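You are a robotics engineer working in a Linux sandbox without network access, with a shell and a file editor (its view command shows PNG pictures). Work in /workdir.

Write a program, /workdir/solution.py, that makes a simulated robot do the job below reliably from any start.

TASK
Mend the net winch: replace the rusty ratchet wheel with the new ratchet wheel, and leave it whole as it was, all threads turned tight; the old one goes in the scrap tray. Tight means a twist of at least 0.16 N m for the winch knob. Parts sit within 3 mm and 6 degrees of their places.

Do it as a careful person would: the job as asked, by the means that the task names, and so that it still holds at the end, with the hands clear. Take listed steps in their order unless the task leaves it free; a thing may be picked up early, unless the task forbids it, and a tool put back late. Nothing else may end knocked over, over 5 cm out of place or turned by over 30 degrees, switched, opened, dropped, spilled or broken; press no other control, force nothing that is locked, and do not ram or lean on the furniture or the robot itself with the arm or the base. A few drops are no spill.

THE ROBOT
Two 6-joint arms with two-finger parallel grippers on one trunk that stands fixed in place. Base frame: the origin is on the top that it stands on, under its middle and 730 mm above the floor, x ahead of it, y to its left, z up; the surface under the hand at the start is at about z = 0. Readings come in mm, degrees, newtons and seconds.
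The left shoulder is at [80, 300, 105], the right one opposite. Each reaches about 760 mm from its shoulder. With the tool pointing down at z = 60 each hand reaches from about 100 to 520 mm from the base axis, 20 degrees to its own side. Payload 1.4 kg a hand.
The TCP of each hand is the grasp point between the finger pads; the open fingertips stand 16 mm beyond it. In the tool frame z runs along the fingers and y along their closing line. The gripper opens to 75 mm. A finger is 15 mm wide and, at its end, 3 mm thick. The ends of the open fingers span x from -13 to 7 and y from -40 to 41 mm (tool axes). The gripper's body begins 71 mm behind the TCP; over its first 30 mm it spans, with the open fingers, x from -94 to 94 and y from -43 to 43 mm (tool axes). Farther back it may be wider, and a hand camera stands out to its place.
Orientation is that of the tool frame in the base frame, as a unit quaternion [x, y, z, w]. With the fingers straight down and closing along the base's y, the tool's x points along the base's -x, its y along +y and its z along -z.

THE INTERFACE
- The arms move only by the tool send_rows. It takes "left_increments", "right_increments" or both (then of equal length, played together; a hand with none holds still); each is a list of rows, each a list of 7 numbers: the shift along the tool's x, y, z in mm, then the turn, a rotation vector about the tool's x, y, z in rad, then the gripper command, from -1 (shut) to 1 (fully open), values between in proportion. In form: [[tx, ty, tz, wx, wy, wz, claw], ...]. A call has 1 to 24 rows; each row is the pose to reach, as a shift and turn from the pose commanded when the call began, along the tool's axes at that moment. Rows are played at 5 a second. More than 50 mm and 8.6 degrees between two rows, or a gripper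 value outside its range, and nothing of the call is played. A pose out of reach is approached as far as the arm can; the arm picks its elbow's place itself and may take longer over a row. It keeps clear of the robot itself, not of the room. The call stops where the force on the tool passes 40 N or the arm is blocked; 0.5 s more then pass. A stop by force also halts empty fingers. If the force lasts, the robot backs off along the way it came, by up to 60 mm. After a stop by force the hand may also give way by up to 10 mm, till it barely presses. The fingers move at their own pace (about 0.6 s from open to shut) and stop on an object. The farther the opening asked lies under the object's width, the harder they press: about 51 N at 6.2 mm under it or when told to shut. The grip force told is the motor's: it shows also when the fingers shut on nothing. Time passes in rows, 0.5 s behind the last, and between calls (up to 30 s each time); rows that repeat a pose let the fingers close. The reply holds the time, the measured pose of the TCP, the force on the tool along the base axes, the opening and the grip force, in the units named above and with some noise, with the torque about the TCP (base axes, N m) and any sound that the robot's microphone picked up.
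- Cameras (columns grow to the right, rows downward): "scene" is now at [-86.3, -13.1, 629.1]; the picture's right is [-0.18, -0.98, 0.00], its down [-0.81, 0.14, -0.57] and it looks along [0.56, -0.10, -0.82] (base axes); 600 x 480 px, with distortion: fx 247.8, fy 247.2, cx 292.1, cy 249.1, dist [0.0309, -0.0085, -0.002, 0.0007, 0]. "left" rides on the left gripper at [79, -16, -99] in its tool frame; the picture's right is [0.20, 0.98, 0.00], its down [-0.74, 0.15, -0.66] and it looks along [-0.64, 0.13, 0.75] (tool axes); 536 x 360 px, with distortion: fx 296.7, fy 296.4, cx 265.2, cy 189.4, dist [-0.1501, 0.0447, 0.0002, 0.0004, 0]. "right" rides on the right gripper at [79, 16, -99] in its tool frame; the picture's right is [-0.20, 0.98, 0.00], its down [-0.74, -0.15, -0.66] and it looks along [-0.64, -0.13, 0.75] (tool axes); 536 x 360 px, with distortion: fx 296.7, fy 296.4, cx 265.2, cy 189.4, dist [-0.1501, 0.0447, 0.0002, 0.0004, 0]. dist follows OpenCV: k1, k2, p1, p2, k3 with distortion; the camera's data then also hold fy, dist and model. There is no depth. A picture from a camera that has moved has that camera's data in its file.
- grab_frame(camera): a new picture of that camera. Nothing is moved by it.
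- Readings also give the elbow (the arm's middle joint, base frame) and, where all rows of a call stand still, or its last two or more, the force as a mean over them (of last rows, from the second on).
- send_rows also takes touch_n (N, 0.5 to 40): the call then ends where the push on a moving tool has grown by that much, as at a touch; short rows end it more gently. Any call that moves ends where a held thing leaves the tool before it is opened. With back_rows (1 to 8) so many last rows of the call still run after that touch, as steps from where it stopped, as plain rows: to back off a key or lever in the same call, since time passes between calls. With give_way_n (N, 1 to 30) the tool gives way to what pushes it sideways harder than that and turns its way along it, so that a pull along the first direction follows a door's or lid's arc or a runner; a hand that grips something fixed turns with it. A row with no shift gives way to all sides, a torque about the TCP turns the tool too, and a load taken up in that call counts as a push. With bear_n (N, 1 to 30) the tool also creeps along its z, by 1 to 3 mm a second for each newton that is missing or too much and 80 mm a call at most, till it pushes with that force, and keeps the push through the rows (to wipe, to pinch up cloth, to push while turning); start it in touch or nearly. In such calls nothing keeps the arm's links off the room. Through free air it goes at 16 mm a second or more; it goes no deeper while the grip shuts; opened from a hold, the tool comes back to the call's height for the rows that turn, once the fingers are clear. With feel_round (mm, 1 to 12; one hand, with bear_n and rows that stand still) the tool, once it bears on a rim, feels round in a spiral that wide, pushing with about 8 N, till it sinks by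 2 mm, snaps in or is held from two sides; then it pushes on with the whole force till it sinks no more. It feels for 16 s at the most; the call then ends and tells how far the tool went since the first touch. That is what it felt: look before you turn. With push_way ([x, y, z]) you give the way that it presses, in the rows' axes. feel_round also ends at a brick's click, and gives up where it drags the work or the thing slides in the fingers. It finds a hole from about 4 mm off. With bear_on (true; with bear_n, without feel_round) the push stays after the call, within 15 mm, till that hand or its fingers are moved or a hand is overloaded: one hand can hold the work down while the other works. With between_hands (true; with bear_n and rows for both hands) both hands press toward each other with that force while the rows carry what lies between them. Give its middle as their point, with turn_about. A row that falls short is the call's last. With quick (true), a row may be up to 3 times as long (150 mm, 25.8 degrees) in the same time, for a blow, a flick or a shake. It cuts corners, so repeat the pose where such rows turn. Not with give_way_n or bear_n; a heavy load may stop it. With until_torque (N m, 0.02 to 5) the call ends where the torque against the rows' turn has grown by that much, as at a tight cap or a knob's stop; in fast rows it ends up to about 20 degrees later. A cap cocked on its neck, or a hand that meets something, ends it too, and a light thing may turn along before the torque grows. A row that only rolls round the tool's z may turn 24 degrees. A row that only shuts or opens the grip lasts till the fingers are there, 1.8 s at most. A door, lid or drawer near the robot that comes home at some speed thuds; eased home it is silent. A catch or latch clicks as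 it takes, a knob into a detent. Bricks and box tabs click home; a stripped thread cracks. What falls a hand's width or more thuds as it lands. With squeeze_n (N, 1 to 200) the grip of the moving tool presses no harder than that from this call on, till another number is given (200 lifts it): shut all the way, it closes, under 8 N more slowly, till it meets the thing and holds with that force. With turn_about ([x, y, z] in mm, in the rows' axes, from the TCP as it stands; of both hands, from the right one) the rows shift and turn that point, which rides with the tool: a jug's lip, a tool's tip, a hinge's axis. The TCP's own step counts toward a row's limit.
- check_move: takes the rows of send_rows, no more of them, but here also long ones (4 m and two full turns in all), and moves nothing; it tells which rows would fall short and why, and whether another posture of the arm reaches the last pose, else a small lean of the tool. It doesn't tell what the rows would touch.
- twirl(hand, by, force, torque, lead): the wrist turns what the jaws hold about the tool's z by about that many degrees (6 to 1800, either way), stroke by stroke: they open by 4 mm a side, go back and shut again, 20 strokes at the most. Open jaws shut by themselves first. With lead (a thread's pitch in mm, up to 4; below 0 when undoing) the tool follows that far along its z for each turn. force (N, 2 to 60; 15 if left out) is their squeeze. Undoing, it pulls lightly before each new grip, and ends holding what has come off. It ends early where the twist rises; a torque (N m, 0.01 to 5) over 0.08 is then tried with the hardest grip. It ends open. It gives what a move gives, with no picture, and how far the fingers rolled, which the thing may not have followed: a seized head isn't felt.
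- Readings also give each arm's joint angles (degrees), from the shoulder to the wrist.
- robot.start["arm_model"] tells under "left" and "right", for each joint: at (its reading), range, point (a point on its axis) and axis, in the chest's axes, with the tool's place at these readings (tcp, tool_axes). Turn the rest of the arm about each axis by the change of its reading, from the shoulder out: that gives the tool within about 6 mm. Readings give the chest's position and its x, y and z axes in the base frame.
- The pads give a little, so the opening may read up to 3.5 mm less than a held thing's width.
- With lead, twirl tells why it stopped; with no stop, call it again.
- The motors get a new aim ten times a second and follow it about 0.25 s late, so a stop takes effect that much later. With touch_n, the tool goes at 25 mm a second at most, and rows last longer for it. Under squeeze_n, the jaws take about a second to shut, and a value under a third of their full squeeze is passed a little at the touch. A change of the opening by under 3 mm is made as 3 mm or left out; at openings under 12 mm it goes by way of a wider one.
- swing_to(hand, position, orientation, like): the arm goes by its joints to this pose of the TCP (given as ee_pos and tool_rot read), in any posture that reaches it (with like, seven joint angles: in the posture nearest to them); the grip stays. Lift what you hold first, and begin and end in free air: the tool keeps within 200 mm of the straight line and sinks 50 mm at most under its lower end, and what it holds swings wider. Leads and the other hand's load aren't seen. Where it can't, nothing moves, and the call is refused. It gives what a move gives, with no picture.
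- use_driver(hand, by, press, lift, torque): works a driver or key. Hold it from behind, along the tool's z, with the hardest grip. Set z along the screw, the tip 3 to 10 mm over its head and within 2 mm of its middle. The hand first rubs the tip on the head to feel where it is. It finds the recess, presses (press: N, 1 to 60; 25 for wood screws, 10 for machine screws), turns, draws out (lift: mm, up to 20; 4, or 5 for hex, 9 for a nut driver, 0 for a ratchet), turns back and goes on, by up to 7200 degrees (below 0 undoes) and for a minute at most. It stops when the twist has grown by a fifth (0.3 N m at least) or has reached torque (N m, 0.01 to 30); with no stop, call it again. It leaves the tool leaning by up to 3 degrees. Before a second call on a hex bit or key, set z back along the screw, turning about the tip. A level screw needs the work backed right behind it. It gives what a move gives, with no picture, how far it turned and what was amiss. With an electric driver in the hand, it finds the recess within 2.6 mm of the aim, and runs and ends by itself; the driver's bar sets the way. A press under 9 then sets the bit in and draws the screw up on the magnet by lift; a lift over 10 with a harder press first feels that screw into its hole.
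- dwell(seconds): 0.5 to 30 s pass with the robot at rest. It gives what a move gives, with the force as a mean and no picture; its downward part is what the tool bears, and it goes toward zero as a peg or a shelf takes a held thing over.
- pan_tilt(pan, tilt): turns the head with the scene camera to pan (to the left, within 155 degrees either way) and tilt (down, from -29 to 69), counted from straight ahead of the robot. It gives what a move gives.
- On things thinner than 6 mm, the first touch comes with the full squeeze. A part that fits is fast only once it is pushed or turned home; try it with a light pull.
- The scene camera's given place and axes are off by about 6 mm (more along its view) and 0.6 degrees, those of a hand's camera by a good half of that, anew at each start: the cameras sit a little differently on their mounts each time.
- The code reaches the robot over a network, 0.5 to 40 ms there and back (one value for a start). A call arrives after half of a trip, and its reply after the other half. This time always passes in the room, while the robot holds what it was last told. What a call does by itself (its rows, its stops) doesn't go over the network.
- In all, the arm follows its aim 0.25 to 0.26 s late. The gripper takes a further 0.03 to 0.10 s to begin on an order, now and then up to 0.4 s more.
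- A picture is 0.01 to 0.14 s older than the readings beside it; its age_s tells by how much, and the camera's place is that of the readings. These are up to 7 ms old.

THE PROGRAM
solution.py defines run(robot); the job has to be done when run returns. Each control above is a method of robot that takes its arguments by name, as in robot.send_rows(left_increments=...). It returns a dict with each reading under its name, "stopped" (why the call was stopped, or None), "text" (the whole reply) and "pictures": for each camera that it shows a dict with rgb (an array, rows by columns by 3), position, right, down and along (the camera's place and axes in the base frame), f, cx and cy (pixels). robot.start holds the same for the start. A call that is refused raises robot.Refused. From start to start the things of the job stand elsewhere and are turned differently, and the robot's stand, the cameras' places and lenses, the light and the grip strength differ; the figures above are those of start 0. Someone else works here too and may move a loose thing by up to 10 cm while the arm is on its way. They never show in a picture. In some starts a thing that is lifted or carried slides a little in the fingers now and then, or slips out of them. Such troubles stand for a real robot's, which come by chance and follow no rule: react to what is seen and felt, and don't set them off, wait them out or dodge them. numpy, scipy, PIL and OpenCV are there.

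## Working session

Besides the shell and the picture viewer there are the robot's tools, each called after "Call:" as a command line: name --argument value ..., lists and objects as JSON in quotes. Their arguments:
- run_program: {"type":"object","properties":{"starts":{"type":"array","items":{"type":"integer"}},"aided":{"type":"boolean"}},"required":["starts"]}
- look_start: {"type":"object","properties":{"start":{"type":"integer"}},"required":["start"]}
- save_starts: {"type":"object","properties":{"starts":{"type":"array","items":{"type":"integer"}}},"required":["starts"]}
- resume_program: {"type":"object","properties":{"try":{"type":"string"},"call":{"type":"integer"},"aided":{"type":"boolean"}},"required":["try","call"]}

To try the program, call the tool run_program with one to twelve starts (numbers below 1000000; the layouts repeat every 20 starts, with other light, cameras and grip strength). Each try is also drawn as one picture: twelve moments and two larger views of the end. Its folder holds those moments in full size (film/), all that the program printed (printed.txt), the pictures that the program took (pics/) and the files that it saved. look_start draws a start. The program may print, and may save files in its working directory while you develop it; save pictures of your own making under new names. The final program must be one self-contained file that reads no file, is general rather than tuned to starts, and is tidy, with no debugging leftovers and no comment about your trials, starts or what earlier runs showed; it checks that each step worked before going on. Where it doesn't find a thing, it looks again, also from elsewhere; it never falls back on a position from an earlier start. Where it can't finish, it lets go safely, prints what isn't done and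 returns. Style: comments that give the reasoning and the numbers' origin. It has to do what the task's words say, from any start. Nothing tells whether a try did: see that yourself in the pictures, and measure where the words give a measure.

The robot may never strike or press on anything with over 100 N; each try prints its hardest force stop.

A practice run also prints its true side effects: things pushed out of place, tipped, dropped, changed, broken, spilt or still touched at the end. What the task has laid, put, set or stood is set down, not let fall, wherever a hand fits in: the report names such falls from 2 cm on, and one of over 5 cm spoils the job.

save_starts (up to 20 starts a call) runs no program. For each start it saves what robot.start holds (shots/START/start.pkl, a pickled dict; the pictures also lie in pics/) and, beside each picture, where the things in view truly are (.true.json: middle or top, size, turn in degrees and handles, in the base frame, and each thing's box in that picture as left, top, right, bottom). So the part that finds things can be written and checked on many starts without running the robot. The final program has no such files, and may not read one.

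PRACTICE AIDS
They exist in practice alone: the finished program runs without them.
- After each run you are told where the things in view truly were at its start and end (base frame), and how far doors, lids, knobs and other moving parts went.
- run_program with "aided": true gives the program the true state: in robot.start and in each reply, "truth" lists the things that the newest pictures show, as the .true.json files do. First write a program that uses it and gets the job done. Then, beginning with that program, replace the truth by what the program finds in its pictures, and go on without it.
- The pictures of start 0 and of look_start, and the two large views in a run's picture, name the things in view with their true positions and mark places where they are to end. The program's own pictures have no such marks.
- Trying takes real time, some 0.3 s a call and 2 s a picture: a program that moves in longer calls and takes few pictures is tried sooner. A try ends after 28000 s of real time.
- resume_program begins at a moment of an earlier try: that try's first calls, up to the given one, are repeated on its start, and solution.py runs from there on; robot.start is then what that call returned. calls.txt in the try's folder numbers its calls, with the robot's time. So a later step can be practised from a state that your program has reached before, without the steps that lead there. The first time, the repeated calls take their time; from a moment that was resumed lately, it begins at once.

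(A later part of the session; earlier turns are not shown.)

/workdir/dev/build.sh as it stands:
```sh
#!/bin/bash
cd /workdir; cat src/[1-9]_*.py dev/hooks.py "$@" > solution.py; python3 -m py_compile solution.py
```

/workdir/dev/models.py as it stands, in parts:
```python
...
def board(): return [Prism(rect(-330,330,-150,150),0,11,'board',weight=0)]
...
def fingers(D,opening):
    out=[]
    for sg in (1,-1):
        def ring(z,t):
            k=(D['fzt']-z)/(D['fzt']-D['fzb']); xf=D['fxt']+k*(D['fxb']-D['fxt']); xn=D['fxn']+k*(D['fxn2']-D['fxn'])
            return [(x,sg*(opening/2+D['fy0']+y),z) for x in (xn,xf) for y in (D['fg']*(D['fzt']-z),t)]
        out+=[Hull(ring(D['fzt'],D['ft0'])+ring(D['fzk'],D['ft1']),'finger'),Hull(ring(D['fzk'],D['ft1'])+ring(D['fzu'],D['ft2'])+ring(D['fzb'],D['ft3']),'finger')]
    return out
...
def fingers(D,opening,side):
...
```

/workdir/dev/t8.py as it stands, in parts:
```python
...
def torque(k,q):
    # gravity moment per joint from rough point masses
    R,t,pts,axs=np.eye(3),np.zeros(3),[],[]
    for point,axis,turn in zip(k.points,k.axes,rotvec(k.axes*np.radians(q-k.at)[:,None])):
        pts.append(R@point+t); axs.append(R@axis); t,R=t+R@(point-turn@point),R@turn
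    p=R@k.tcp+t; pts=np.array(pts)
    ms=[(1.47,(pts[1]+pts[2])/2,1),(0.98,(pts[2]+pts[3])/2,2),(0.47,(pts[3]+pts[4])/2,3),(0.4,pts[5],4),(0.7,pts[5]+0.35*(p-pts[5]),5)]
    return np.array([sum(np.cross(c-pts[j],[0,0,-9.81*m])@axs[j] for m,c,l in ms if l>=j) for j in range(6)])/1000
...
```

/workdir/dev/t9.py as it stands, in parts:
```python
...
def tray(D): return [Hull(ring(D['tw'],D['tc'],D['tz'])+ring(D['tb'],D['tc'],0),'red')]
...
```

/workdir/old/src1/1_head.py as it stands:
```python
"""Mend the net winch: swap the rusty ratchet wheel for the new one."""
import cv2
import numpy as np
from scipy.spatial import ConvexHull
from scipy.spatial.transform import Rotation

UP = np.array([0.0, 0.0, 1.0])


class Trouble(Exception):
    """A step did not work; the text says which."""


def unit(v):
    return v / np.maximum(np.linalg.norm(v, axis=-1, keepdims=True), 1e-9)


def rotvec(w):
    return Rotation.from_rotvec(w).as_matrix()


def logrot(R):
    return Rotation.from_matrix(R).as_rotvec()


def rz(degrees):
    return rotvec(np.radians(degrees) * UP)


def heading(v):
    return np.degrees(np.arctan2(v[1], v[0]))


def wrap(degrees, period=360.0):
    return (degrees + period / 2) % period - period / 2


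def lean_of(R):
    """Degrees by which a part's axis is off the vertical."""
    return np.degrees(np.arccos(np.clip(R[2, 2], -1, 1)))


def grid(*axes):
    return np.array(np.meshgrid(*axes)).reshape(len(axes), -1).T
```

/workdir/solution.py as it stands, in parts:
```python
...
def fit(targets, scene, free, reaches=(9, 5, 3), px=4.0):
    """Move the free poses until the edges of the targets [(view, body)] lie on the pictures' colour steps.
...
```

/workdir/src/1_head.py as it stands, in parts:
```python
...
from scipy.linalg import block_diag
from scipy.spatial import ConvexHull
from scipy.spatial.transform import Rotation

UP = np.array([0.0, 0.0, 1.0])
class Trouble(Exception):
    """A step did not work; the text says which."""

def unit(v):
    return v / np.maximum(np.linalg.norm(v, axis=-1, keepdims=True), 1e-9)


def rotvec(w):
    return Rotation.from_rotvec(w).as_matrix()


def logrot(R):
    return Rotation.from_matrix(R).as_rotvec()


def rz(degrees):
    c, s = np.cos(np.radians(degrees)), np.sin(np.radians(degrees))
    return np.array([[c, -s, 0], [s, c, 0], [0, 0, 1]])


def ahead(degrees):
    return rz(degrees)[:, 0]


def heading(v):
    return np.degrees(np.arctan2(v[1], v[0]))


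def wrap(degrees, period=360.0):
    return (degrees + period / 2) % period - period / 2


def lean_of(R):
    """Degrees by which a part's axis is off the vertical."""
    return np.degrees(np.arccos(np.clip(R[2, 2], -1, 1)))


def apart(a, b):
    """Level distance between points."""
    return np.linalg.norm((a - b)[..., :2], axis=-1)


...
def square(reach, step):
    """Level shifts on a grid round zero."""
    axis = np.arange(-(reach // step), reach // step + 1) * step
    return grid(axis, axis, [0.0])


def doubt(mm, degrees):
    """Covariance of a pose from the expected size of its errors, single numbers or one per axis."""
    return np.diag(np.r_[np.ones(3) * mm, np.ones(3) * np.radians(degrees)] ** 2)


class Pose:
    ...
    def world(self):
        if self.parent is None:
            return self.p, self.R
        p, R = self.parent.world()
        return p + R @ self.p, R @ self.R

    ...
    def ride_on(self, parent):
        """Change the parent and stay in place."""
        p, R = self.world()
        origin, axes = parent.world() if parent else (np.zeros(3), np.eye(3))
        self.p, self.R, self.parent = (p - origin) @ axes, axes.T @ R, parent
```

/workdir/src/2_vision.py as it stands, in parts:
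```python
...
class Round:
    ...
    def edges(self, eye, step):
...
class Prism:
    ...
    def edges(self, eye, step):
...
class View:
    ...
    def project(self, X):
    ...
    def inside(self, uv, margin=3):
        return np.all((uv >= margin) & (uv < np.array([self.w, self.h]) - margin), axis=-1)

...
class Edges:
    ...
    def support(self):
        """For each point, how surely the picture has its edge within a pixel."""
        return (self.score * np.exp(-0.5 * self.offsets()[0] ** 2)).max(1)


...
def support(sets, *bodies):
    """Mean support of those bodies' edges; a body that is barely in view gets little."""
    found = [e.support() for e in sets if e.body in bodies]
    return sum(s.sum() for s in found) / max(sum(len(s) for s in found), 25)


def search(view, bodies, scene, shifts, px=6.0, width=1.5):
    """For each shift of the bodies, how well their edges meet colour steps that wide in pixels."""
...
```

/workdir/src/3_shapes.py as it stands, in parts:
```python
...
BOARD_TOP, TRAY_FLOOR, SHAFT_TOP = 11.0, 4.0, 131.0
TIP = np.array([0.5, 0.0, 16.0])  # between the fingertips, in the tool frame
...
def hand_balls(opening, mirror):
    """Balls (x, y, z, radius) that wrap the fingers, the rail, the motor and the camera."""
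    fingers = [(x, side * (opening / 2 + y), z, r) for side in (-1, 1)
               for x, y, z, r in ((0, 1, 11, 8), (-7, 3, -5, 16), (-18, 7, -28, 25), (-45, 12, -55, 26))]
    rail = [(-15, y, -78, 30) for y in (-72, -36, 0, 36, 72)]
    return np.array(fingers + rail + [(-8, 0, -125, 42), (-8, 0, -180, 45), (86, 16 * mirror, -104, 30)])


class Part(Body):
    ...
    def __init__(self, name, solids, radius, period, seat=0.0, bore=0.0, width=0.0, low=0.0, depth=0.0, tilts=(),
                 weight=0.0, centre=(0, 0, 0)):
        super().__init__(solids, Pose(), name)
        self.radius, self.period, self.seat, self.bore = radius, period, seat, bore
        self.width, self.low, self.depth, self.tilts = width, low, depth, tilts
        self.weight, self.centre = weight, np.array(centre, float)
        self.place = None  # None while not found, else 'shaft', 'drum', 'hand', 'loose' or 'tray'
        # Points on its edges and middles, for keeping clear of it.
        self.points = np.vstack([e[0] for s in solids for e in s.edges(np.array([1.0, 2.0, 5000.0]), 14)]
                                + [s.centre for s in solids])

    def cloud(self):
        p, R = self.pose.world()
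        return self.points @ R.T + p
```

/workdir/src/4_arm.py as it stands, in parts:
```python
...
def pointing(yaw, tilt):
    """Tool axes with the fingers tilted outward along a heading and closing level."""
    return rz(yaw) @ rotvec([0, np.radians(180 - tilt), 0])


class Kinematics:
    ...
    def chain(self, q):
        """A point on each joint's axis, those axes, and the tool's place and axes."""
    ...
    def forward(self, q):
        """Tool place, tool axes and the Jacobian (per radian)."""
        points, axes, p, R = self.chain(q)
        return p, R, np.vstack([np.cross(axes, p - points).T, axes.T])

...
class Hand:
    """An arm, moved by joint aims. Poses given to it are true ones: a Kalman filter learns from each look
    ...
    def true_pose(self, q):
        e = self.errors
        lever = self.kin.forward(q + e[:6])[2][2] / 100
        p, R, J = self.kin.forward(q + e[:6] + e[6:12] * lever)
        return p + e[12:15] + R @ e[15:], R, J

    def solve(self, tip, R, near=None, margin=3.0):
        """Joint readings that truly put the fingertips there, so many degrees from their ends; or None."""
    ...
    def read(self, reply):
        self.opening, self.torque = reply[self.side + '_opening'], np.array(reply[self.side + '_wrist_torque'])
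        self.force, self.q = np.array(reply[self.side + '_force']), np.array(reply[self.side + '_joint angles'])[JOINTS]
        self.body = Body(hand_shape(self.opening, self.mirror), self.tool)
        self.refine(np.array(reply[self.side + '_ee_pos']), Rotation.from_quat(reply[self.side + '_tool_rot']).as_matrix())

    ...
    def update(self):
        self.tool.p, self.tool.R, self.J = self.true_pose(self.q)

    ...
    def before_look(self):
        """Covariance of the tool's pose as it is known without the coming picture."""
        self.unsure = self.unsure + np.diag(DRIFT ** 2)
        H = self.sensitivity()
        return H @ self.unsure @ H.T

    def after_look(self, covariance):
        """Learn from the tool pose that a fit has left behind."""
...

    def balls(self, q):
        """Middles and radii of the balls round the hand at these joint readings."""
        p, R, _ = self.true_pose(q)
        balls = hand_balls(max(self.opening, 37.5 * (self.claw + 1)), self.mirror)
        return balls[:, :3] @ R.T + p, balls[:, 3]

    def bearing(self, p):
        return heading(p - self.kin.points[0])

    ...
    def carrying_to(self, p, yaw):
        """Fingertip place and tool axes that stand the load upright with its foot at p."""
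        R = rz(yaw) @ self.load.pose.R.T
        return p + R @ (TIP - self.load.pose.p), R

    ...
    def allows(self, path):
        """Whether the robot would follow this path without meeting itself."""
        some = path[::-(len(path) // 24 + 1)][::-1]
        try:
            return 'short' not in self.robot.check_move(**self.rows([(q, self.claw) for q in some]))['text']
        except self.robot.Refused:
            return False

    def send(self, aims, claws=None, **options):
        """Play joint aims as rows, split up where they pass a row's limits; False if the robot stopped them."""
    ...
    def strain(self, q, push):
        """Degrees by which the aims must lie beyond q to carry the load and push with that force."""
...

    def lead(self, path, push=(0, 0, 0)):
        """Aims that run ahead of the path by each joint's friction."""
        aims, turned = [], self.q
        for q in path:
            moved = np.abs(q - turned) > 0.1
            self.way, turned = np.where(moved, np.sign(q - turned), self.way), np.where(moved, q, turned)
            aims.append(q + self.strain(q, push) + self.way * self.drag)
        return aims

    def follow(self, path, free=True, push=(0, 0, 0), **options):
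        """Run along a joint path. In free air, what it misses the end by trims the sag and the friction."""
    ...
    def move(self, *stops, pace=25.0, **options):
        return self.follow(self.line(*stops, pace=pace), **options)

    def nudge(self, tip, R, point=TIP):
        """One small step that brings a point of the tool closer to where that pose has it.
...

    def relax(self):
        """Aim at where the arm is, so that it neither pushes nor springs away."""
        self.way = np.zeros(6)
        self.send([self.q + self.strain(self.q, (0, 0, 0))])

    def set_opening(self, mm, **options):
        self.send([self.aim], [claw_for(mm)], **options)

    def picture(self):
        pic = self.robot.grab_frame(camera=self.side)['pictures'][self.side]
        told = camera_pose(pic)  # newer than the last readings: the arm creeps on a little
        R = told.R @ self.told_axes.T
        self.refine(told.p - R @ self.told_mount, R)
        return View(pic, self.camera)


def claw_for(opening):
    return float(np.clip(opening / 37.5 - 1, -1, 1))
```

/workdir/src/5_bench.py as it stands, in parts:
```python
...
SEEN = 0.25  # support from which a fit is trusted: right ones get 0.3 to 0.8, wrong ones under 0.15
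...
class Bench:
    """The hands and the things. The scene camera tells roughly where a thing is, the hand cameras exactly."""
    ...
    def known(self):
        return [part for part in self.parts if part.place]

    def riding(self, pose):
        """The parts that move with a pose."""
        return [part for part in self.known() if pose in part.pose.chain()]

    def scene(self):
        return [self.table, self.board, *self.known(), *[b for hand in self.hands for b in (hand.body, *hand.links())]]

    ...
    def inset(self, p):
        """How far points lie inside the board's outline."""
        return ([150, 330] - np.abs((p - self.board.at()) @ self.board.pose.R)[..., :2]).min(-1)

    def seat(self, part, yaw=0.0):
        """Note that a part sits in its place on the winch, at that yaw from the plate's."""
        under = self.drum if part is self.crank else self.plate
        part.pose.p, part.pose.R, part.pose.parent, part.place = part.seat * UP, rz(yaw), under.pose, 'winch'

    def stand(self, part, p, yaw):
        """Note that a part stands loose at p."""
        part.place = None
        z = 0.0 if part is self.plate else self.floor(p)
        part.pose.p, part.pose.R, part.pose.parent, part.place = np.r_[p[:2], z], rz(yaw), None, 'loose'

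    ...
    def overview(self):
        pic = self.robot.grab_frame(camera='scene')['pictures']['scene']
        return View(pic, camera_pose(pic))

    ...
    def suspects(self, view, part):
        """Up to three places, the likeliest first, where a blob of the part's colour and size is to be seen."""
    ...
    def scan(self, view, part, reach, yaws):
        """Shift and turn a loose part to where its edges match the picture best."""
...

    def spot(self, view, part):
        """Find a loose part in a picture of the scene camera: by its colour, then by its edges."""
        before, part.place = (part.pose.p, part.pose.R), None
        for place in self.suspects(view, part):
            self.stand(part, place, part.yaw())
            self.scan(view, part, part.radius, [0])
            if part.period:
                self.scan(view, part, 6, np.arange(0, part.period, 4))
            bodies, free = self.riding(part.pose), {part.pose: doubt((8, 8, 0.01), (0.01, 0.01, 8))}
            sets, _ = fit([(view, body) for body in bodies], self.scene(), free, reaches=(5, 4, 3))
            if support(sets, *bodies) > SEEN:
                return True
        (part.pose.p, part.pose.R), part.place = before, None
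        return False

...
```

```bash
cd /workdir; python3 - <<'EOF'
s=open('src/5_bench.py').read()
s=s.replace('''    def riding(self, pose):''','''    def other(self, hand):
        return self.hands[hand is self.hands[0]]

    def riding(self, pose):''')
s=s.replace('''    def spot(self, view, part):
        """Find a loose part in a picture of the scene camera: by its colour, then by its edges."""
        before, part.place = (part.pose.p, part.pose.R), None
        for place in self.suspects(view, part):
''','''    def spot(self, view, part, not_at=()):
        """Find a loose part in a picture of the scene camera: by its colour, then by its edges."""
        before, part.place = (part.pose.p, part.pose.R), None
        for place in self.suspects(view, part):
            if any(apart(place, p) < 25 for p in not_at):
                continue
''')
s+='''
    # ------------------------------------------------------------ the hand cameras

    def align(self, hand, view, covariance):
        """Turn the hand's estimate about its camera till the winch lies roughly where the picture has it."""
        eye, axes = view.pose.world()
        to = self.plate.at() + 60 * UP - eye
        J = np.c_[np.eye(3), np.cross(np.eye(3), eye + to - hand.tool.p).T]
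        reach = np.clip(3 * np.sqrt(np.trace(J @ covariance @ J.T)), 6, 60)
        shifts = square(reach, 1.5) @ axes.T
        shift = shifts[search(view, self.riding(self.plate.pose), self.scene(), shifts).argmax()]
        turn = rotvec(np.cross(unit(to + shift), unit(to)))
        hand.tool.p, hand.tool.R = eye + turn @ (hand.tool.p - eye), turn @ hand.tool.R

    def slide(self, hand, view):
        """Shift and turn the load between the pads to where its edges match best."""
        pose, best = hand.load.pose, (-1, None, None)
        shifts, start = square(16, 1.0)[:, [0, 2, 1]], pose.R
        for turn in np.radians(np.arange(-15, 16, 5)):
            pose.R = rotvec([0, turn, 0]) @ start
            scores = search(view, self.riding(hand.tool), self.scene(), shifts @ hand.tool.R.T, width=2)
            best = max(best, (scores.max(), shifts[scores.argmax()], pose.R), key=lambda b: b[0])
        pose.p, pose.R = pose.p + best[1], best[2]

    def freedom(self, part):
        """How far a part may be from where it is thought to be."""
        if part is self.plate:
            return doubt((0.7, 0.7, 0.01), (0.01, 0.01, 0.5))  # it stands loose and is easily nudged
        if part.place == 'hand':
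            return doubt((2.5, 0.7, 2.5), (1.5, 3, 1.5))
        if part.place == 'winch':
            return doubt((0.4, 0.4, 2 if part is self.knob else 0.15), (0.2, 0.2, 3))  # the play of bores and squares
        return doubt((10, 10, 0.3), (0.1, 0.1, 10))

    def look(self, *hands, seek=None):
        """Fit the models to new pictures of those hands' cameras, and return the parts that were seen.

        It corrects the hands' poses, the winch if it is in view, the hands' loads and the part sought.
        """
        views = {hand: hand.picture() for hand in hands}
        free = {hand.tool: hand.before_look() for hand in hands}
        facing = [hand for hand, view in views.items() if view.inside(view.project(self.plate.at() + 60 * UP), 20)]
        heads = [self.plate] * bool(facing) + [hand.load for hand in hands if hand.load]
        if seek and seek.place == 'loose' and seek not in heads:
            heads.append(seek)
        groups = {head: self.riding(head.pose) for head in heads}
        parts = [part for group in groups.values() for part in group]
        free.update({part.pose: self.freedom(part) for part in parts})
        before = {pose: (pose.p, pose.R) for pose in free}
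        expected = dict(before)
        for part in parts:
            if part.place == 'winch':
                expected[part.pose] = (part.pose.p[2] if part is self.knob else part.seat) * UP, rz(heading(part.pose.R[:, 0]))
        targets = [(view, part) for hand, view in views.items() for part in parts
                   if hand in facing or part not in groups.get(self.plate, ())]
        for hand in facing:
            self.align(hand, views[hand], free[hand.tool])
        missing = [head for head in heads if head is seek]
        # What is not found near its place is sought as far off as someone may have moved it.
        for reach in (25, 115):
            for head in missing:
                head.pose.p, head.pose.R = before[head.pose]
                if head.place == 'hand':
                    holder = next(hand for hand in hands if hand.load is head)
                    self.slide(holder, views[holder])
                else:
                    self.sweep(views[facing[0] if head is self.plate else hands[0]], head, reach)
                    free[head.pose] = doubt((10, 10, 0.01 if head is self.plate else 0.3), (0.01, 0.01, 10))
                expected[head.pose] = head.pose.p, head.pose.R
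            rough = missing or min(hand.looks for hand in hands) < 2
            sets, after = fit(targets, self.scene(), free, (12, 8, 5, 3) if rough else (7, 4, 3), expected)
            missing = [head for head in heads if support(sets, *groups[head]) < SEEN]
            if not missing:
                break
        for pose in (part.pose for head in missing for part in groups[head]):
            pose.p, pose.R = before[pose]
        for hand in hands:
            if any(head not in missing and head.place != 'hand' for head in heads):
                hand.after_look(after[hand.tool])
            hand.update()
        return {part for head in heads if head not in missing for part in groups[head] if support(sets, part) > SEEN * 0.8}

    def sweep(self, view, part, reach):
        """Search a hand camera's picture for a loose part within that reach, and find how it is turned."""
        self.scan(view, part, reach, np.arange(0, 22, 7.5) if part in (self.old, self.new) else [0])
        self.scan(view, part, 5, np.arange(0, part.period or 1, 3.75 if part.period < 360 else 6))
        self.stand(part, part.at(), part.yaw())
        if part in (self.old, self.new):
            # The teeth look the same every 22.5 degrees; once they are matched, the hub alone decides.
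            fit([(view, part)], self.scene(), {part.pose: doubt((5, 5, 1), (1, 1, 5))})
            self.scan(view, part, 0, np.arange(0, 90, 22.5))
            self.stand(part, part.at(), part.yaw())
'''
open('src/5_bench.py','w').write(s)
s=open('src/1_head.py').read()
s=s.replace("from scipy.spatial import ConvexHull\n","from scipy.spatial import ConvexHull\nfrom scipy.spatial.distance import cdist\n")
s=s.replace('''

def unit(v):''','''

class Slipped(Trouble):
    """A part has left the fingers."""


def unit(v):''')
open('src/1_head.py','w').write(s)
s=open('src/4_arm.py').read()
old=s[s.index("    def balls(self, q):"):s.index("    def bearing(self, p):")]
new='''    def balls(self, q, load=np.zeros((0, 4))):
        """Middles and radii of balls round the hand, its load and the forearm at these joint readings."""
        p, R, _ = self.true_pose(q)
        balls = np.vstack([hand_balls(75 if self.load is None else self.opening, self.mirror), load])
        joints = self.kin.chain(q)[0]
        return np.vstack([balls[:, :3] @ R.T + p, np.linspace(joints[2], joints[3], 4)]), np.r_[balls[:, 3], [55] * 4]

    def distance(self, p):
        return apart(p, self.kin.points[0])

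'''
s=s.replace(old,new)
open('src/4_arm.py','w').write(s)
s=open('src/3_shapes.py').read()
s=s.replace("# None while not found, else 'shaft', 'drum', 'hand', 'loose' or 'tray'","# None while not found, else 'winch', 'hand' or 'loose'")
open('src/3_shapes.py','w').write(s)
EOF
cat > src/6_plan.py <<'EOF'
# ---------------------------------------------------------------- choosing grips, places and ways

CLEAR = SHAFT_TOP + 12  # a part whose foot is this high is off the shaft, for all errors of the arm


class Room:
    """The free space of one hand as things stand. Every point of a thing counts as the top of a column."""

    def __init__(self, bench, hand, ignore=(), alone=False):
        self.hand, self.board = hand, bench.board
        carried, other = bench.riding(hand.tool), bench.other(hand)
        self.tops = np.vstack([part.cloud() for part in bench.known() if part not in (*carried, *ignore)] + [-999 * UP])
        self.arm = None if alone else other.balls(other.q)
        self.load = np.zeros((0, 4))
        for part in carried:
            p, R = part.pose.world()
            foot = (part.points[::2] * [1, 1, 0]) @ R.T + p
            self.load = np.vstack([self.load, np.c_[(foot - hand.tool.p) @ hand.tool.R, np.full(len(foot), 3.0)]])

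    def clearance(self, q):
        centres, radii = self.hand.balls(q, self.load)
        z = centres[:, 2]
        gap = np.hypot(cdist(centres[:, :2], self.tops[:, :2]), np.maximum(z[:, None] - self.tops[:, 2], 0)).min(1)
        # The leaflet leans back from 30 mm behind the board. The board's height is sure, so it gets 12 mm credit.
        behind = ((centres - self.board.at()) @ self.board.pose.R)[:, 0]
        gap = np.minimum.reduce([gap, 180 + z / 4 - behind, z - BOARD_TOP + 12])
        if self.arm:
            gap = np.minimum(gap, (cdist(centres, self.arm[0]) - self.arm[1]).min(1) - 10)
        return (gap - radii).min()

    def admits(self, tip, R, gap=4.0, margin=5.0):
        """Joint angles for a pose that is in reach and that far from everything, or None."""
        q = self.hand.solve(tip, R, margin=margin)
        return q if q is not None and self.clearance(q) >= gap else None

    def detours(self, q):
        """That posture, and others above it and drawn back from it."""
        hand = self.hand
        p, R, _ = hand.true_pose(q)
        tip, found = p + R @ TIP, [q]
        out = ahead(hand.bearing(tip))
        for up, back in ((40, 0), (90, 0), (145, 0), (15, 70), (50, 70), (110, 70), (30, 140), (-60, 90)):
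            if tip[2] + up < 240 and hand.distance(tip) - back > 130:
                for lean in (0, 20) if hand.load is None else (0,):
                    via = hand.solve(tip + up * UP - back * out, rotvec(np.radians(lean) * np.cross(out, UP)) @ R, q)
                    if via is not None:
                        found.append(via)
                        break
        return found

    def rows_between(self, a, b):
        """Rows that the step between two postures takes, at 200 mm and 38 degrees a second."""
        (p0, R0, _), (p1, R1, _) = self.hand.kin.forward(a), self.hand.kin.forward(b)
        return max(np.linalg.norm(p1 - p0) / 40, np.degrees(np.linalg.norm(logrot(R0.T @ R1))) / 7.5, np.abs(b - a).max() / 14)

    def way_to(self, goal):
        """The shortest joint path by such detours that keeps 20 mm from everything, less near its ends; or None."""
        hand, start = self.hand, self.hand.q
        ends = [(hand.kin.forward(q)[0], self.clearance(q)) for q in (start, goal)]

        def free(q):
            p = hand.kin.forward(q)[0]
            return self.clearance(q) >= min(20, *[gap - 3 + 0.2 * np.linalg.norm(p - end) for end, gap in ends])

        lasts = self.detours(goal)
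        routes = [(start, a, b, goal) for a in self.detours(start) for b in lasts]
        timed = [([self.rows_between(a, b) for a, b in zip(route, route[1:])], route) for route in routes]
        refusals = 0
        for rows, route in sorted(timed, key=lambda t: sum(t[0])):
            fine = [q for n, a, b in zip(rows, route, route[1:]) if n > 1e-6 for q in np.linspace(a, b, 2 * int(n + 1) + 1)[1:]]
            if refusals < 6 and all(map(free, fine)):
                if hand.allows(fine[1::2] or [goal]):
                    return fine[1::2] or [goal]
                refusals += 1
        return None


class Grip:
    """A way to hold a part: the hand, the tool's heading from the part's yaw, and the tool's tilt."""

    def __init__(self, hand, part, offset, tilt):
        self.hand, self.part, self.offset, self.tilt = hand, part, offset, tilt

    def pose(self, foot, yaw, back=0.0):
        """Fingertip place and tool axes for the part standing there, or so far back along the fingers."""
        t, R = np.radians(self.tilt), pointing(yaw + self.offset, self.tilt)
        height = self.part.low + 6.5 * np.sin(t)  # the fingertips are 13 mm wide
        return foot + height * UP + self.part.depth * np.tan(t) * ahead(yaw + self.offset) - back * R[:, 2], R

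    def natural(self, p):
        """The part's yaw at which the tool heads straight away from its shoulder."""
        return self.hand.bearing(p) - self.offset

    def yaw_on_top(self, shaft, yaw):
        """The yaw nearest to the seat's at which the arm can hold the part above the shaft, or None."""
        if self.hand.solve(*self.pose(shaft + (self.part.seat + 25) * UP, yaw), margin=5) is not None:
            for share in (0, 0.35, 0.7, 1):
                top = yaw + share * wrap(self.natural(shaft) - yaw)
                if self.hand.solve(*self.pose(shaft + (CLEAR + 8) * UP, top)) is not None:
                    return top
        return None

    def swing(self, room, shaft):
        """For the knob: how far the hand can turn it to either side of its natural yaw; 0 if under 70 degrees."""
        for half in (100, 85, 70):
            if all(room.admits(*self.pose(shaft + z * UP, self.natural(shaft) + side * half)) is not None
                   for side in (-1, 1) for z in (self.part.seat, self.part.seat + 20)):
                return half
        return 0


class Planner:
    def __init__(self, bench):
        self.bench = bench

    def at_winch(self, hand):
        """The room for work on the winch: the grips are made to pass its parts, and the other hand makes way."""
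        return Room(self.bench, hand, self.bench.riding(self.bench.plate.pose), alone=True)

    def seat_yaws(self, grip):
        """The part's yaw in its seat and above the shaft, if that grip can put it on or take it off; or None."""
        part, plate, room = grip.part, self.bench.plate, self.at_winch(grip.hand)
        shaft, natural = plate.at(), grip.natural(plate.at())
        if not part.period:
            yaws = [natural] * bool(grip.swing(room, shaft))
        elif part.place == 'winch':
            yaws = [part.yaw()]
        else:
            yaws = sorted(plate.yaw() + np.arange(0, 360, part.period), key=lambda yaw: abs(wrap(yaw - natural)))[:2]
        for yaw in yaws:
            top = grip.yaw_on_top(shaft, yaw)
            if top is not None and all(room.admits(*grip.pose(shaft + part.seat * UP, yaw, back)) is not None for back in (0, 60)):
                return yaw, top
        return None

    def grip(self, part, goal):
        """The most comfortable grip that can take the part from where it is to the winch, the tray or aside."""
        bench, foot, options = self.bench, part.at(), []
        end = (bench.tray if goal == 'tray' else bench.plate).at()
        for hand in bench.hands:
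            straight = hand.bearing(foot) - part.yaw()
            # Wheels by the flats of the hub; the drum with the crank pointing out between the fingers.
            offsets = {90: np.arange(0, 360, 90), 360: np.arange(-28, 29, 14), 0: straight + np.arange(-90, 91, 30)}
            for offset in offsets[part.period]:
                for rank, tilt in enumerate(part.tilts):
                    cost = abs(wrap(offset - straight)) / 40 + rank / 2 + (hand.distance(foot) + hand.distance(end)) / 100
                    if abs(wrap(offset - straight)) < 115:
                        options.append((cost, Grip(hand, part, offset, tilt)))
        for _, grip in sorted(options, key=lambda option: option[0]):
            hand = grip.hand
            if 'winch' in (part.place, goal) and self.seat_yaws(grip) is None:
                continue
            if goal == 'tray' and hand.solve(*grip.pose(end + 60 * UP, grip.natural(end))) is None:
                continue
            if part.place == 'winch':
                return grip
            room = Room(bench, hand, bench.riding(part.pose), alone=True)
            path = [room.admits(*grip.pose(foot + up * UP, part.yaw(), back)) for up, back in ((0, 60), (0, 0), (30, 0))]
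            if all(q is not None for q in path) and all(hand.allows([q]) for q in path[:2]):
                return grip
        raise Trouble(f'no hand can take the {part.name} where it is')

    def stand_at(self, grip, places):
        """The first of the places, with a yaw, at which the hand can set its load down and let go."""
        hand, room = grip.hand, Room(self.bench, grip.hand, alone=True)
        for p in places:
            for turn in (0, -25, 25, -50, 50):
                yaw = grip.natural(p) + turn
                path = [room.admits(*hand.carrying_to(p + up * UP, yaw), gap=7) for up in (0, 30)]
                if all(q is not None for q in path) and hand.allows(path[:1]):
                    return p, yaw
        raise Trouble(f'there is no room to set the {grip.part.name} down')

    def free_places(self, grip):
        """Places on the board for a part, best first: far from all else, and out of the hands' ways to the winch."""
        bench, shaft = self.bench, self.bench.plate.at()
        places = square(320, 20) @ bench.board.pose.R.T + bench.board.at() + BOARD_TOP * UP
        places = places[bench.inset(places) > grip.part.radius + 12]
        gap = cdist(places[:, :2], Room(bench, grip.hand).tops[:, :2]).min(1) - grip.part.radius
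        lanes = np.vstack([np.linspace(hand.kin.points[0], p, 25) for hand in bench.hands for p in (shaft, bench.tray.at())
                           if p is shaft or hand.side == 'left'])
        lane = cdist(places[:, :2], lanes[:, :2]).min(1)
        cost = (apart(places, shaft) + 2 * np.abs(grip.hand.distance(places) - 350)
                + 4 * np.maximum(90 - gap, 0) + 4 * np.maximum(140 - lane, 0))
        return [places[k] for k in np.argsort(cost) if gap[k] > 30][:40]
EOF
cat > src/7_job.py <<'EOF'
# ---------------------------------------------------------------- the job

PITCH = 1.5  # of the knob's thread, from how the knob rises in the pictures
FREE_AT = 124.0  # height of the knob's foot where its thread ends; above that it only rests on the shaft
TIGHT = 0.28  # N m to aim for: well over the 0.16 asked, and about what the knob took to undo


class Job:
    def __init__(self, robot):
        self.bench = Bench(robot)
        self.planner = Planner(self.bench)

    # ------------------------------------------------------------ getting about

    def travel(self, hand, tip, R):
        goal = hand.solve(tip, R, margin=1)
        for _ in range(3):
            path = None if goal is None else Room(self.bench, hand).way_to(goal)
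            if path is None:
                raise Trouble(f'the {hand.side} hand has no free way to {np.round(tip)}')
            arrived = hand.follow(path)
            hand.check_hold()
            if arrived:
                return
        raise Trouble(f'the {hand.side} hand keeps being stopped on its way')

    def retire(self, hand):
        """Draw a hand back and outward, where it is out of the other's way and hides little of the board."""
        yaw = -25 * hand.mirror
        tip = hand.kin.points[0] * [1, 1, 0] + 240 * ahead(yaw) + 160 * UP
        if np.linalg.norm(hand.tip() - tip) > 30 and (hand.looks or apart(hand.tip(), self.bench.plate.at()) < 280):
            self.travel(hand, tip, pointing(yaw, 15))

    def watch(self, hand, p=None, distance=150):
        """Bring an empty hand to where its camera sees a point (the shaft) from the side, across the other's view."""
        p, other = self.bench.plate.at() if p is None else p, self.bench.other(hand)
        room, bearing, options = Room(self.bench, hand), hand.bearing(p), []
        across = heading(other.tool.R[:, 1]) if other.load else bearing
        for turn in (0, -20, 20, -40, 40, -60, 60):
            for further in (0, 35, 70):
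                cost = abs(turn) + further + max(abs(wrap(bearing + turn - across, 180)) - 35, 0) * 2
                options.append((cost, bearing + turn, distance + further))
        for _, yaw, back in sorted(options):
            tip, R = p * [1, 1, 0] - back * ahead(yaw) + 150 * UP, pointing(yaw, 25)
            q = room.admits(tip, R, gap=25) if hand.distance(tip) > 165 else None
            if q is not None and hand.allows([q]):
                self.travel(hand, tip, R)
                return True
        return False

    def get_bearings(self, hand):
        """Before a hand first comes near anything, it learns from the winch how its readings err."""
        for attempt in range(4):
            if hand.looks or self.watch(hand, distance=150 + 20 * attempt) and self.bench.plate in self.bench.look(hand):
                return
            self.find(self.bench.plate)
        raise Trouble(f'the {hand.side} hand does not see the winch')

    def find(self, part, not_at=()):
        """Look for a loose part all over the bench: from above with the arms drawn back, then from the hands."""
        bench, last = self.bench, part.at()
        for hand in bench.hands:
            hand.looks = hand.looks or 1e-9
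            self.retire(hand)
        if bench.spot(bench.overview(), part, not_at):
            return
        for p in [last, *(bench.board.at() + bench.board.pose.R @ [x, y, 0] for y in (-220, 0, 220) for x in (-70, 70))]:
            hand = min((hand for hand in bench.hands if hand.load is None), key=lambda hand: hand.distance(p))
            self.retire(bench.other(hand))
            bench.stand(part, p, part.yaw())
            if self.watch(hand, p, 90) and part in bench.look(hand, seek=part):
                return
        part.place = None
        raise Trouble(f'the {part.name} is nowhere to be seen')

    # ------------------------------------------------------------ taking and setting down

    def approach(self, part, goal):
        """Bring a hand close before a part, choosing the grip anew till a look from there bears it out."""
        bench, not_at = self.bench, []
        for _ in range(8):
            if part.place is None:
                self.find(part, not_at)
            grip = self.planner.grip(part, goal)
            hand, p, yaw = grip.hand, part.at(), part.yaw()
            self.retire(bench.other(hand))
            self.get_bearings(hand)
            self.travel(hand, *grip.pose(p, yaw, back=60))
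            seen = bench.look(hand, seek=part)
            if part not in seen and part.place == 'loose':
                not_at.append(p)
                part.place = None
            elif part not in seen:
                self.find(bench.plate)
            elif apart(part.at(), p) < 15 and (not part.period or abs(wrap(part.yaw() - yaw, part.period)) < 12):
                part.pose.R = part.pose.R @ rz(round((yaw - part.yaw()) / part.period) * part.period if part.period else yaw - part.yaw())
                return grip
        raise Trouble(f'the {part.name} cannot be approached')

    def take(self, part, goal):
        """Grip a part where it stands; returns the grip once the fingers' opening shows that they hold it."""
        for _ in range(4):
            grip = self.approach(part, goal)
            hand, p, yaw = grip.hand, part.at(), part.yaw()
            hand.move(grip.pose(p, yaw, back=35), grip.pose(p, yaw), pace=14)
            if part in self.bench.look(hand, seek=part) and apart(part.at(), p) < 8:
                if part.period:
                    yaw += wrap(part.yaw() - yaw, part.period)
                for _ in range(3):
                    tip, R = grip.pose(part.at(), yaw)
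                    if np.linalg.norm(hand.tip() - tip) > 1.6:
                        hand.nudge(tip, R)
                hand.set_opening(0)
                if abs(hand.opening - part.width) < 3:
                    grip.yaw = yaw
                    return grip
                hand.set_opening(75)
            hand.move((hand.tip() - 60 * hand.tool.R[:, 2], hand.tool.R))
        raise Trouble(f'the fingers do not get hold of the {part.name}')

    def hold(self, grip, yaw):
        """Note that the part now goes with the hand: the pads have centred it and squared it up."""
        hand, part = grip.hand, grip.part
        part.pose.ride_on(hand.tool)
        part.pose.R = grip.pose(part.at(), yaw)[1].T @ rz(yaw)
        part.pose.p[1], part.place, hand.load = 0, 'hand', part

    def let_go(self, hand):
        """Open the fingers without letting the arm spring, and draw them back."""
        part, hand.load = hand.load, None
        if part:
            part.pose.ride_on(None)
            part.place = 'loose'
        hand.relax(claw=1.0)
        hand.move((hand.tip() - 60 * hand.tool.R[:, 2] + 6 * UP, hand.tool.R), pace=20)

    def lower(self, hand, p, yaw):
        """Lower the load till its foot rests at about p; aiming 8 mm deeper presses with some 3 N. Returns its height."""
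        for deeper in (8, 16):
            hand.move(hand.carrying_to(p - deeper * UP, yaw), pace=7, free=False)
            hand.check_hold()
            if hand.load.at()[2] > p[2] - deeper + 4:
                break
        return hand.load.at()[2]

    def set_down(self, grip, goal):
        """Carry the load to the tray or to a free place on the board, and stand it there."""
        bench, hand, part = self.bench, grip.hand, grip.part
        for _ in range(5):
            if goal == 'tray':
                places, before = [bench.tray.at() + TRAY_FLOOR * UP], bench.tray.at()
            else:
                places = self.planner.free_places(grip)
            p, yaw = self.planner.stand_at(grip, places)
            self.travel(hand, *hand.carrying_to(p + (45 if goal == 'tray' else 20) * UP, yaw))
            if goal != 'tray':
                break
            if bench.tray not in bench.look(hand, seek=bench.tray):
                self.find(bench.tray)
            elif apart(bench.tray.at(), before) < 30:
                p = bench.tray.at() + TRAY_FLOOR * UP
                hand.move(hand.carrying_to(p + 32 * UP, yaw))
                break
        else:
            raise Trouble('the tray cannot be approached')
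        self.lower(hand, p, yaw)
        p = part.at()
        self.let_go(hand)
        bench.stand(part, p, yaw)
        if part not in bench.look(hand, seek=part):
            raise Slipped(f'the {part.name} does not stand where it was put')

    # ------------------------------------------------------------ off the shaft and onto it

    def draw_off(self, grip, yaw, top):
        """Slide the held part up the shaft, and go on only when the picture shows it clear of it."""
        hand, part, shaft = grip.hand, grip.part, self.bench.plate.at()
        z = part.at()[2]
        stops = [(z + 25, yaw), (z + 70, top)] * (abs(top - yaw) > 1) + [(CLEAR, top)]
        hand.move(*[hand.carrying_to(shaft + z * UP, yaw) for z, yaw in stops], pace=12, free=False)
        for _ in range(4):
            hand.check_hold()
            if part not in self.bench.look(hand):
                raise Trouble(f'the {part.name} is not to be seen in the hand')
            if part.at()[2] - part.radius * np.sin(np.radians(lean_of(part.pose.world()[1]))) > SHAFT_TOP + 6:
                return
            hand.move(hand.carrying_to(self.bench.plate.at() + (2 * CLEAR - part.at()[2]) * UP, top), pace=8, free=False)
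        raise Trouble(f'the {part.name} does not come off the shaft')

    def off_centre(self, part):
        """Level step from the mouth of a held part's bore to the shaft's axis."""
        p, R = part.pose.world()
        return (self.bench.plate.at() - p - part.bore * R[:, 2]) * [1, 1, 0]

    def thread_on(self, grip, yaw):
        """Bring the held part's bore over the shaft by sight, and feel it in."""
        bench, hand, part = self.bench, grip.hand, grip.part
        touch = SHAFT_TOP - part.bore

        def pose(z, aside=0.0):
            return hand.carrying_to(bench.plate.at() + z * UP + aside, yaw)

        def look():
            hand.check_hold()
            if not {bench.plate, part} <= bench.look(*eyes):
                raise Trouble(f'the {part.name} and the shaft are not both to be seen')

        self.travel(hand, *pose(CLEAR + 4))
        other = bench.other(hand)
        eyes = (hand, other) if self.watch(other) else (hand,)
        look()
        for attempt in range(6):
            if np.linalg.norm(self.off_centre(part)) > 3:
                hand.move(pose(max(part.at()[2], touch + 5)), pace=8)
            hand.move(pose(touch + 3), pace=5)
            look()
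            for _ in range(4):
                if np.linalg.norm(self.off_centre(part)) > 0.35:
                    hand.nudge(*pose(min(part.at()[2], touch + 3)), point=part.pose.p + part.bore * part.pose.R[:, 2])
            hand.move(pose(touch - 1), pose(touch - 8), pace=3, free=False)
            if part.at()[2] > touch - 3:
                # It rests on the shaft's top: rub round in a widening spiral.
                look()
                turns = np.linspace(0, 3, 37)
                spiral = [pose(touch - 8, (0.3 + 0.8 * t) * ahead(360 * t)) for t in turns]
                for first in range(0, 36, 12):
                    if part.at()[2] > touch - 3:
                        hand.move(*spiral[first:first + 13], free=False)
            hand.check_hold()
            if part.at()[2] < touch - 3:
                return
            hand.move(pose(touch + 6), free=False)
        raise Trouble(f'the {part.name} does not go on the shaft')

    def slide_home(self, grip, yaw, top):
        """Run a wheel or the drum down the shaft to its seat."""
        bench, hand, part = self.bench, grip.hand, grip.part
        stops = [(part.seat + 70, top)] * (abs(top - yaw) > 1) + [(part.seat + 20, yaw)]
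        hand.move(*[hand.carrying_to(bench.plate.at() + z * UP, yaw) for z, yaw in stops], pace=12, free=False)
        hand.check_hold()
        bench.look(hand)
        if part is bench.drum:
            yaw += wrap(bench.new.yaw() - yaw, 90)
        # The drum's square socket has 3 degrees of play on the hub; off by more, it stops 15 mm short.
        for turn in (0, 3, -3, 6, -6, 10, -10):
            hand.move(hand.carrying_to(bench.plate.at() + (part.seat + 19) * UP, yaw + turn), free=False)
            if self.lower(hand, bench.plate.at() + part.seat * UP, yaw + turn) < part.seat + 4:
                yaw = part.yaw()
                self.let_go(hand)
                bench.seat(part, yaw - bench.plate.yaw())
                if part in bench.look(hand):
                    return
                raise Slipped(f'the {part.name} is not to be seen in its seat')
        raise Trouble(f'the {part.name} does not go down to its seat')

    # ------------------------------------------------------------ the knob

    def turning(self, grip, start, end, z, rise=0.0, step=15.0):
        """Joint path that turns the fingers about the shaft, between yaws counted from the natural one."""
        hand, shaft, path = grip.hand, self.bench.plate.at(), [grip.hand.q]
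        for share in np.linspace(0, 1, int(abs(end - start) / step) + 2):
            pose = grip.pose(shaft + (z + share * rise) * UP, grip.natural(shaft) + start + share * (end - start))
            path.append(hand.solve(*pose, path[-1] if share else None, margin=0))
            if path[-1] is None:
                raise Trouble(f'the {hand.side} hand cannot turn the knob')
        return path[2:]

    def fingers_yaw(self, grip):
        return wrap(heading(grip.hand.tool.R[:, 1]) - 90 - grip.hand.bearing(self.bench.plate.at()))

    def regrip(self, grip, yaw):
        """Rows that open the fingers, swing them round the knob to that yaw, and shut them."""
        hand, wide = grip.hand, claw_for(58)
        aims = hand.lead(self.turning(grip, self.fingers_yaw(grip), yaw, self.bench.knob.at()[2] + 0.5, step=20))
        return [hand.aim, *aims, aims[-1], aims[-1]], [wide] * (len(aims) + 2) + [claw_for(self.bench.knob.width - 7)]

    def stroke(self, grip, start, end, press=0.0):
        """Take a new grip on the knob at one yaw and turn it briskly to the other."""
        hand, knob = grip.hand, self.bench.knob
        aims, claws = self.regrip(grip, start)
        z = knob.at()[2]
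        rise = min(PITCH * (end - start) / 360, max(FREE_AT - z, 0))
        path = self.turning(grip, start, end, z, rise)
        turn = hand.lead(path, -press * UP, aims[-1]) + hand.lead(path[-1:], 0 * UP, path[-1])
        hand.send(aims + turn, claws + claws[-1:] * len(turn), quick=True)
        if abs(hand.opening - knob.width) > 3:
            raise Slipped('the knob is not between the fingers')
        knob.pose.p = knob.pose.p + rise * UP

    def knob_height(self, hand):
        if self.bench.knob not in self.bench.look(hand):
            raise Slipped('the knob is not to be seen on the shaft')
        return self.bench.knob.at()[2]

    def unscrew(self, grip):
        """Undo the knob till a light pull lifts it."""
        bench, hand, knob = self.bench, grip.hand, grip.part
        half = grip.swing(self.planner.at_winch(hand), bench.plate.at())
        hand.follow(self.turning(grip, self.fingers_yaw(grip), 45, knob.at()[2], step=6), free=False)
        for count in range(1, 30):
            self.stroke(grip, -half, half)
            if count % 4 == 0:
                self.knob_height(hand)
            if knob.at()[2] > FREE_AT - 0.4:
                # A pull of 4 N lifts a free knob by 9 mm and a held one by under 1 mm.
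                tip, R = hand.tip(), hand.tool.R
                hand.move((tip + 10 * UP, R), pace=6, free=False)
                if hand.tip()[2] > tip[2] + 5:
                    knob.pose.p = knob.pose.p + (hand.tip()[2] - tip[2]) * UP
                    return grip.natural(bench.plate.at()) + half
                hand.move((tip, R), free=False)
        raise Trouble('the knob does not come off its thread')

    def screw_on(self, grip):
        """Run the knob down its thread briskly to within a turn of the crank, then slowly till it is tight."""
        bench, hand, knob = self.bench, grip.hand, grip.part
        half = grip.swing(self.planner.at_winch(hand), bench.plate.at())
        z = self.knob_height(hand)
        for count in range(1, 30):
            spare = (z - knob.seat - 0.8) * 360 / PITCH
            if spare < 60:
                break
            self.stroke(grip, half, half - min(2 * half, spare), press=3 * (z > FREE_AT - 1.5))
            z = knob.at()[2]
            if count % 3 == 0 or z < knob.seat + 2:
                z = self.knob_height(hand)
        else:
            raise Trouble('the knob does not take the thread')
        for _ in range(8):
            hand.send(*self.regrip(grip, half), quick=True)
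            if self.tighten(grip, half):
                return self.let_go(hand)
        raise Trouble('the knob does not get tight')

    def twist(self, hand):
        """The torque that the hand puts on the knob clockwise, with the wrist's friction."""
        return hand.torque[2]

    def tighten(self, grip, half):
        """One slow stroke; True if the knob has taken the full twist."""
        hand, knob, yaw = grip.hand, grip.part, half
        idle = None
        while yaw > -half:
            step = 8 if idle is None or self.twist(hand) - idle < 0.06 else 3
            hand.follow(self.turning(grip, yaw, yaw - step, knob.at()[2], step=5), free=False)
            yaw -= step
            idle = min(self.twist(hand), 0.12) if idle is None else idle
            if self.twist(hand) - idle > TIGHT:
                return True
        return False

    # ------------------------------------------------------------ the whole job

    def carry(self, part, goal):
        """Take a part from where it is to the winch, to the tray, or aside."""
        bench = self.bench
        on_winch = part.place == 'winch'
        grip = self.take(part, goal)
        hand, yaw = grip.hand, grip.yaw
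        if on_winch and part is bench.knob and goal == 'winch':
            return self.screw_on(grip)
        if on_winch:
            top = self.planner.seat_yaws(grip)[1]
            if part is bench.knob:
                yaw = self.unscrew(grip)
            self.hold(grip, yaw)
            if part is bench.knob:
                hand.follow(self.turning(grip, self.fingers_yaw(grip), 0, part.at()[2], step=7), free=False)
                yaw = top = grip.natural(bench.plate.at())
            self.draw_off(grip, yaw, top)
        else:
            self.hold(grip, yaw)
            hand.move(hand.carrying_to(part.at() + 25 * UP, yaw), pace=12)
            hand.check_hold()
        if goal != 'winch':
            return self.set_down(grip, goal)
        yaws = self.planner.seat_yaws(grip)
        if yaws is None:
            raise Trouble(f'the {part.name} cannot be brought to the shaft in this grip')
        self.thread_on(grip, yaws[1])
        if part is not bench.knob:
            return self.slide_home(grip, *yaws)
        z = self.lower(hand, bench.plate.at() + FREE_AT * UP, yaws[1])
        hand.load = None
        bench.seat(part)
        part.pose.p = z * UP
        hand.relax()
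        self.retire(bench.other(hand))
        self.screw_on(grip)

    def steps(self):
        bench = self.bench
        return [(bench.knob, 'aside', 'take the knob off'), (bench.drum, 'aside', 'take the drum and crank off'),
                (bench.old, 'tray', 'put the rusty wheel in the tray'), (bench.new, 'winch', 'fit the new wheel'),
                (bench.drum, 'winch', 'put the drum and crank back'), (bench.knob, 'winch', 'screw the knob on tight')]
EOF
python3 - <<'EOF'
s=open('/workdir/src/4_arm.py').read()
s=s.replace('''    def lead(self, path, push=(0, 0, 0)):
        """Aims that run ahead of the path by each joint's friction."""
        aims, turned = [], self.q
''','''    def lead(self, path, push=(0, 0, 0), start=None):
        """Aims that run ahead of the path by each joint's friction."""
        aims, turned = [], self.q if start is None else start
''')
s=s.replace('''    def relax(self):
        """Aim at where the arm is, so that it neither pushes nor springs away."""
        self.way = np.zeros(6)
        self.send([self.q + self.strain(self.q, (0, 0, 0))])
''','''    def relax(self, claw=None):
        """Aim at where the arm is, so that it neither pushes nor springs away; then work the fingers."""
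        self.way, aim = np.zeros(6), self.q + self.strain(self.q, (0, 0, 0))
        self.send([aim] * 3, [self.claw, self.claw, self.claw if claw is None else claw])

    def check_hold(self):
        if self.load and self.opening < self.load.width - 4:
            raise Slipped(f'the {self.load.name} has slipped from the {self.side} hand')
''')
open('/workdir/src/4_arm.py','w').write(s)
EOF
```

```text
(no output)
```

```bash
cd /workdir; cat > dev/y1.py <<'EOF'
def main(robot):
    h=Hand(robot,'right'); first=True
    for r,z,t,dy in [(240,160,15,0),(165,150,25,0),(150,150,25,0),(130,150,25,0),(150,22,27,0),(150,22,27,45),(150,22,27,-45),(150,22,27,90),(175,22,27,0),(175,22,27,45),(200,22,27,0),(200,22,38,0),(150,22,10,0),(120,22,0,0),(150,75,27,45),(120,75,27,0)]:
        for b in (0,):
            tip=np.array([60,-300,z])+r*ahead(b); q=h.solve(tip,pointing(b+dy,t))
            if q is None: print(r,z,t,dy,'no ik'); continue
            try:
                a=robot.check_move(**h.rows([(q,1.0)])); print(r,z,t,dy,q.round(0),{k:v for k,v in a.items() if k not in('truth','pictures')})
            except robot.Refused as e: print(r,z,t,dy,'refused',e)
EOF
dev/build.sh dev/y1.py
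```

```text
(no output)
```

Call:
run_program --starts '[9]' --aided true

```text
start 9: the program ran to its end; ended at 0 s after 16 calls; force stops 0; side effects: none; picture: runs/010_start9/film.png
truly, at the start (base frame, mm): winch plate middle [250.0, -89.0, 71.0], turned -89.0 degrees; new ratchet wheel middle [203.0, -342.0, 21.0], turned -127.0 degrees; strap drum middle [250.0, -69.0, 77.0], turned -89.0 degrees; winch crank middle [250.0, -104.0, 117.0], turned -89.0 degrees; winch knob middle [250.0, -69.0, 122.0], turned -89.0 degrees; rusty ratchet wheel middle [250.0, -69.0, 45.0], turned -89.0 degrees; winch scrap top [288.0, 120.0, 15.0], turned -90.0 degrees; blue lead middle [383.0, 370.0, 3.0]; yellow lead middle [383.0, 430.0, 3.0]; winch repair board middle [338.0, -125.0, 5.0], turned -90.0 degrees; blue plug middle [213.0, 354.0, 7.0], turned 90.0 degrees; blue plug middle [213.0, 386.0, 7.0], turned 90.0 degrees; red lead middle [383.0, 490.0, 3.0]; scrap tray middle [288.0, 120.0, 25.0], turned -90.0 degrees; winch leaflet middle [623.0, -145.0, 133.0], turned -93.0 degrees; red plug middle [213.0, 506.0, 7.0], turned 90.0 degrees
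truly, at the end (base frame, mm): winch plate middle [250.0, -89.0, 71.0], turned -89.0 degrees; new ratchet wheel middle [203.0, -342.0, 21.0], turned -127.0 degrees; strap drum middle [250.0, -69.0, 77.0], turned -89.0 degrees; winch crank middle [250.0, -104.0, 117.0], turned -89.0 degrees; winch knob middle [250.0, -69.0, 122.0], turned -89.0 degrees; rusty ratchet wheel middle [250.0, -69.0, 45.0], turned -89.0 degrees; winch scrap top [288.0, 120.0, 15.0], turned -90.0 degrees; blue lead middle [383.0, 370.0, 3.0]; yellow lead middle [383.0, 430.0, 3.0]; winch repair board middle [338.0, -125.0, 5.0], turned -90.0 degrees; blue plug middle [213.0, 354.0, 7.0], turned 90.0 degrees; blue plug middle [213.0, 386.0, 7.0], turned 90.0 degrees; red lead middle [383.0, 490.0, 3.0]; scrap tray middle [288.0, 120.0, 25.0], turned -90.0 degrees; winch leaflet middle [623.0, -145.0, 133.0], turned -93.0 degrees; red plug middle [213.0, 506.0, 7.0], turned 90.0 degrees
 with the tool turned by [-13.0, 0.0, -7.0] degrees about the base axes)"}
200 22 38 0 [  0. -47. 158.  30.  90.   0.] {'stopped': None, 'text': "right hand would fall short: row 1 (row 1: the arm would meet the robot's body; short by 26.0 mm and 6.0 degrees; no clear posture reaches the last pose from here; it does with the tool turned by [-12.0, 0.0, -9.0] degrees about the base axes)", 'right hand would fall short': "row 1 (row 1: the arm would meet the robot's body; short by 26.0 mm and 6.0 degrees; no clear posture reaches the last pose from here; it does with the tool turned by [-12.0, 0.0, -9.0] degrees about the base axes)"}
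150 22 10 0 [  0. -26. 144.  52.  90.   0.] {'stopped': None, 'text': "right hand would fall short: row 1 (row 1: the arm would meet the robot's body; short by 28.0 mm and 1.0 degrees; no clear posture reaches the last pose from here; it does with the tool turned by [-10.0, 11.0, -2.0] degrees about the base axes)", 'right hand would fall short': "row 1 (row 1: the arm would meet the robot's body; short by 28.0 mm and 1.0 degrees; no clear posture reaches the last pose from here; it does with the tool turned by [-10.0, 11.0, -2.0] degrees about the base axes)"}
120 22 0 0 [  0. -22. 142.  60.  90.   0.] {'stopped': None, 'text': "right hand would fall short: row 1 (row 1: the arm would meet the robot's body; short by 35.0 mm and 0.0 degrees; no clear posture reaches the last pose from here; it does with the tool turned by [-30.0, 0.0, 0.0] degrees about the base axes)", 'right hand would fall short': "row 1 (row 1: the arm would meet the robot's body; short by 35.0 mm and 0.0 degrees; no clear posture reaches the last pose from here; it does with the tool turned by [-30.0, 0.0, 0.0] degrees about the base axes)"}
150 75 27 45 [-14. -39. 138.  66.  67. -56.] {'stopped': None, 'text': 'every row is in reach', 'every row is in reach': ''}
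120 75 27 0 [  0. -56. 143.  66.  90.   0.] {'stopped': None, 'text': "right hand would fall short: row 1 (row 1: the arm would meet the robot's body; short by 54.0 mm and 7.0 degrees; no clear posture reaches the last pose from here; it does with the tool turned by [-19.0, 21.0, -10.0] degrees about the base axes)", 'right hand would fall short': "row 1 (row 1: the arm would meet the robot's body; short by 54.0 mm and 7.0 degrees; no clear posture reaches the last pose from here; it does with the tool turned by [-19.0, 21.0, -10.0] degrees about the base axes)"}
real time 1 s, cpu 1 s, calls 16
```

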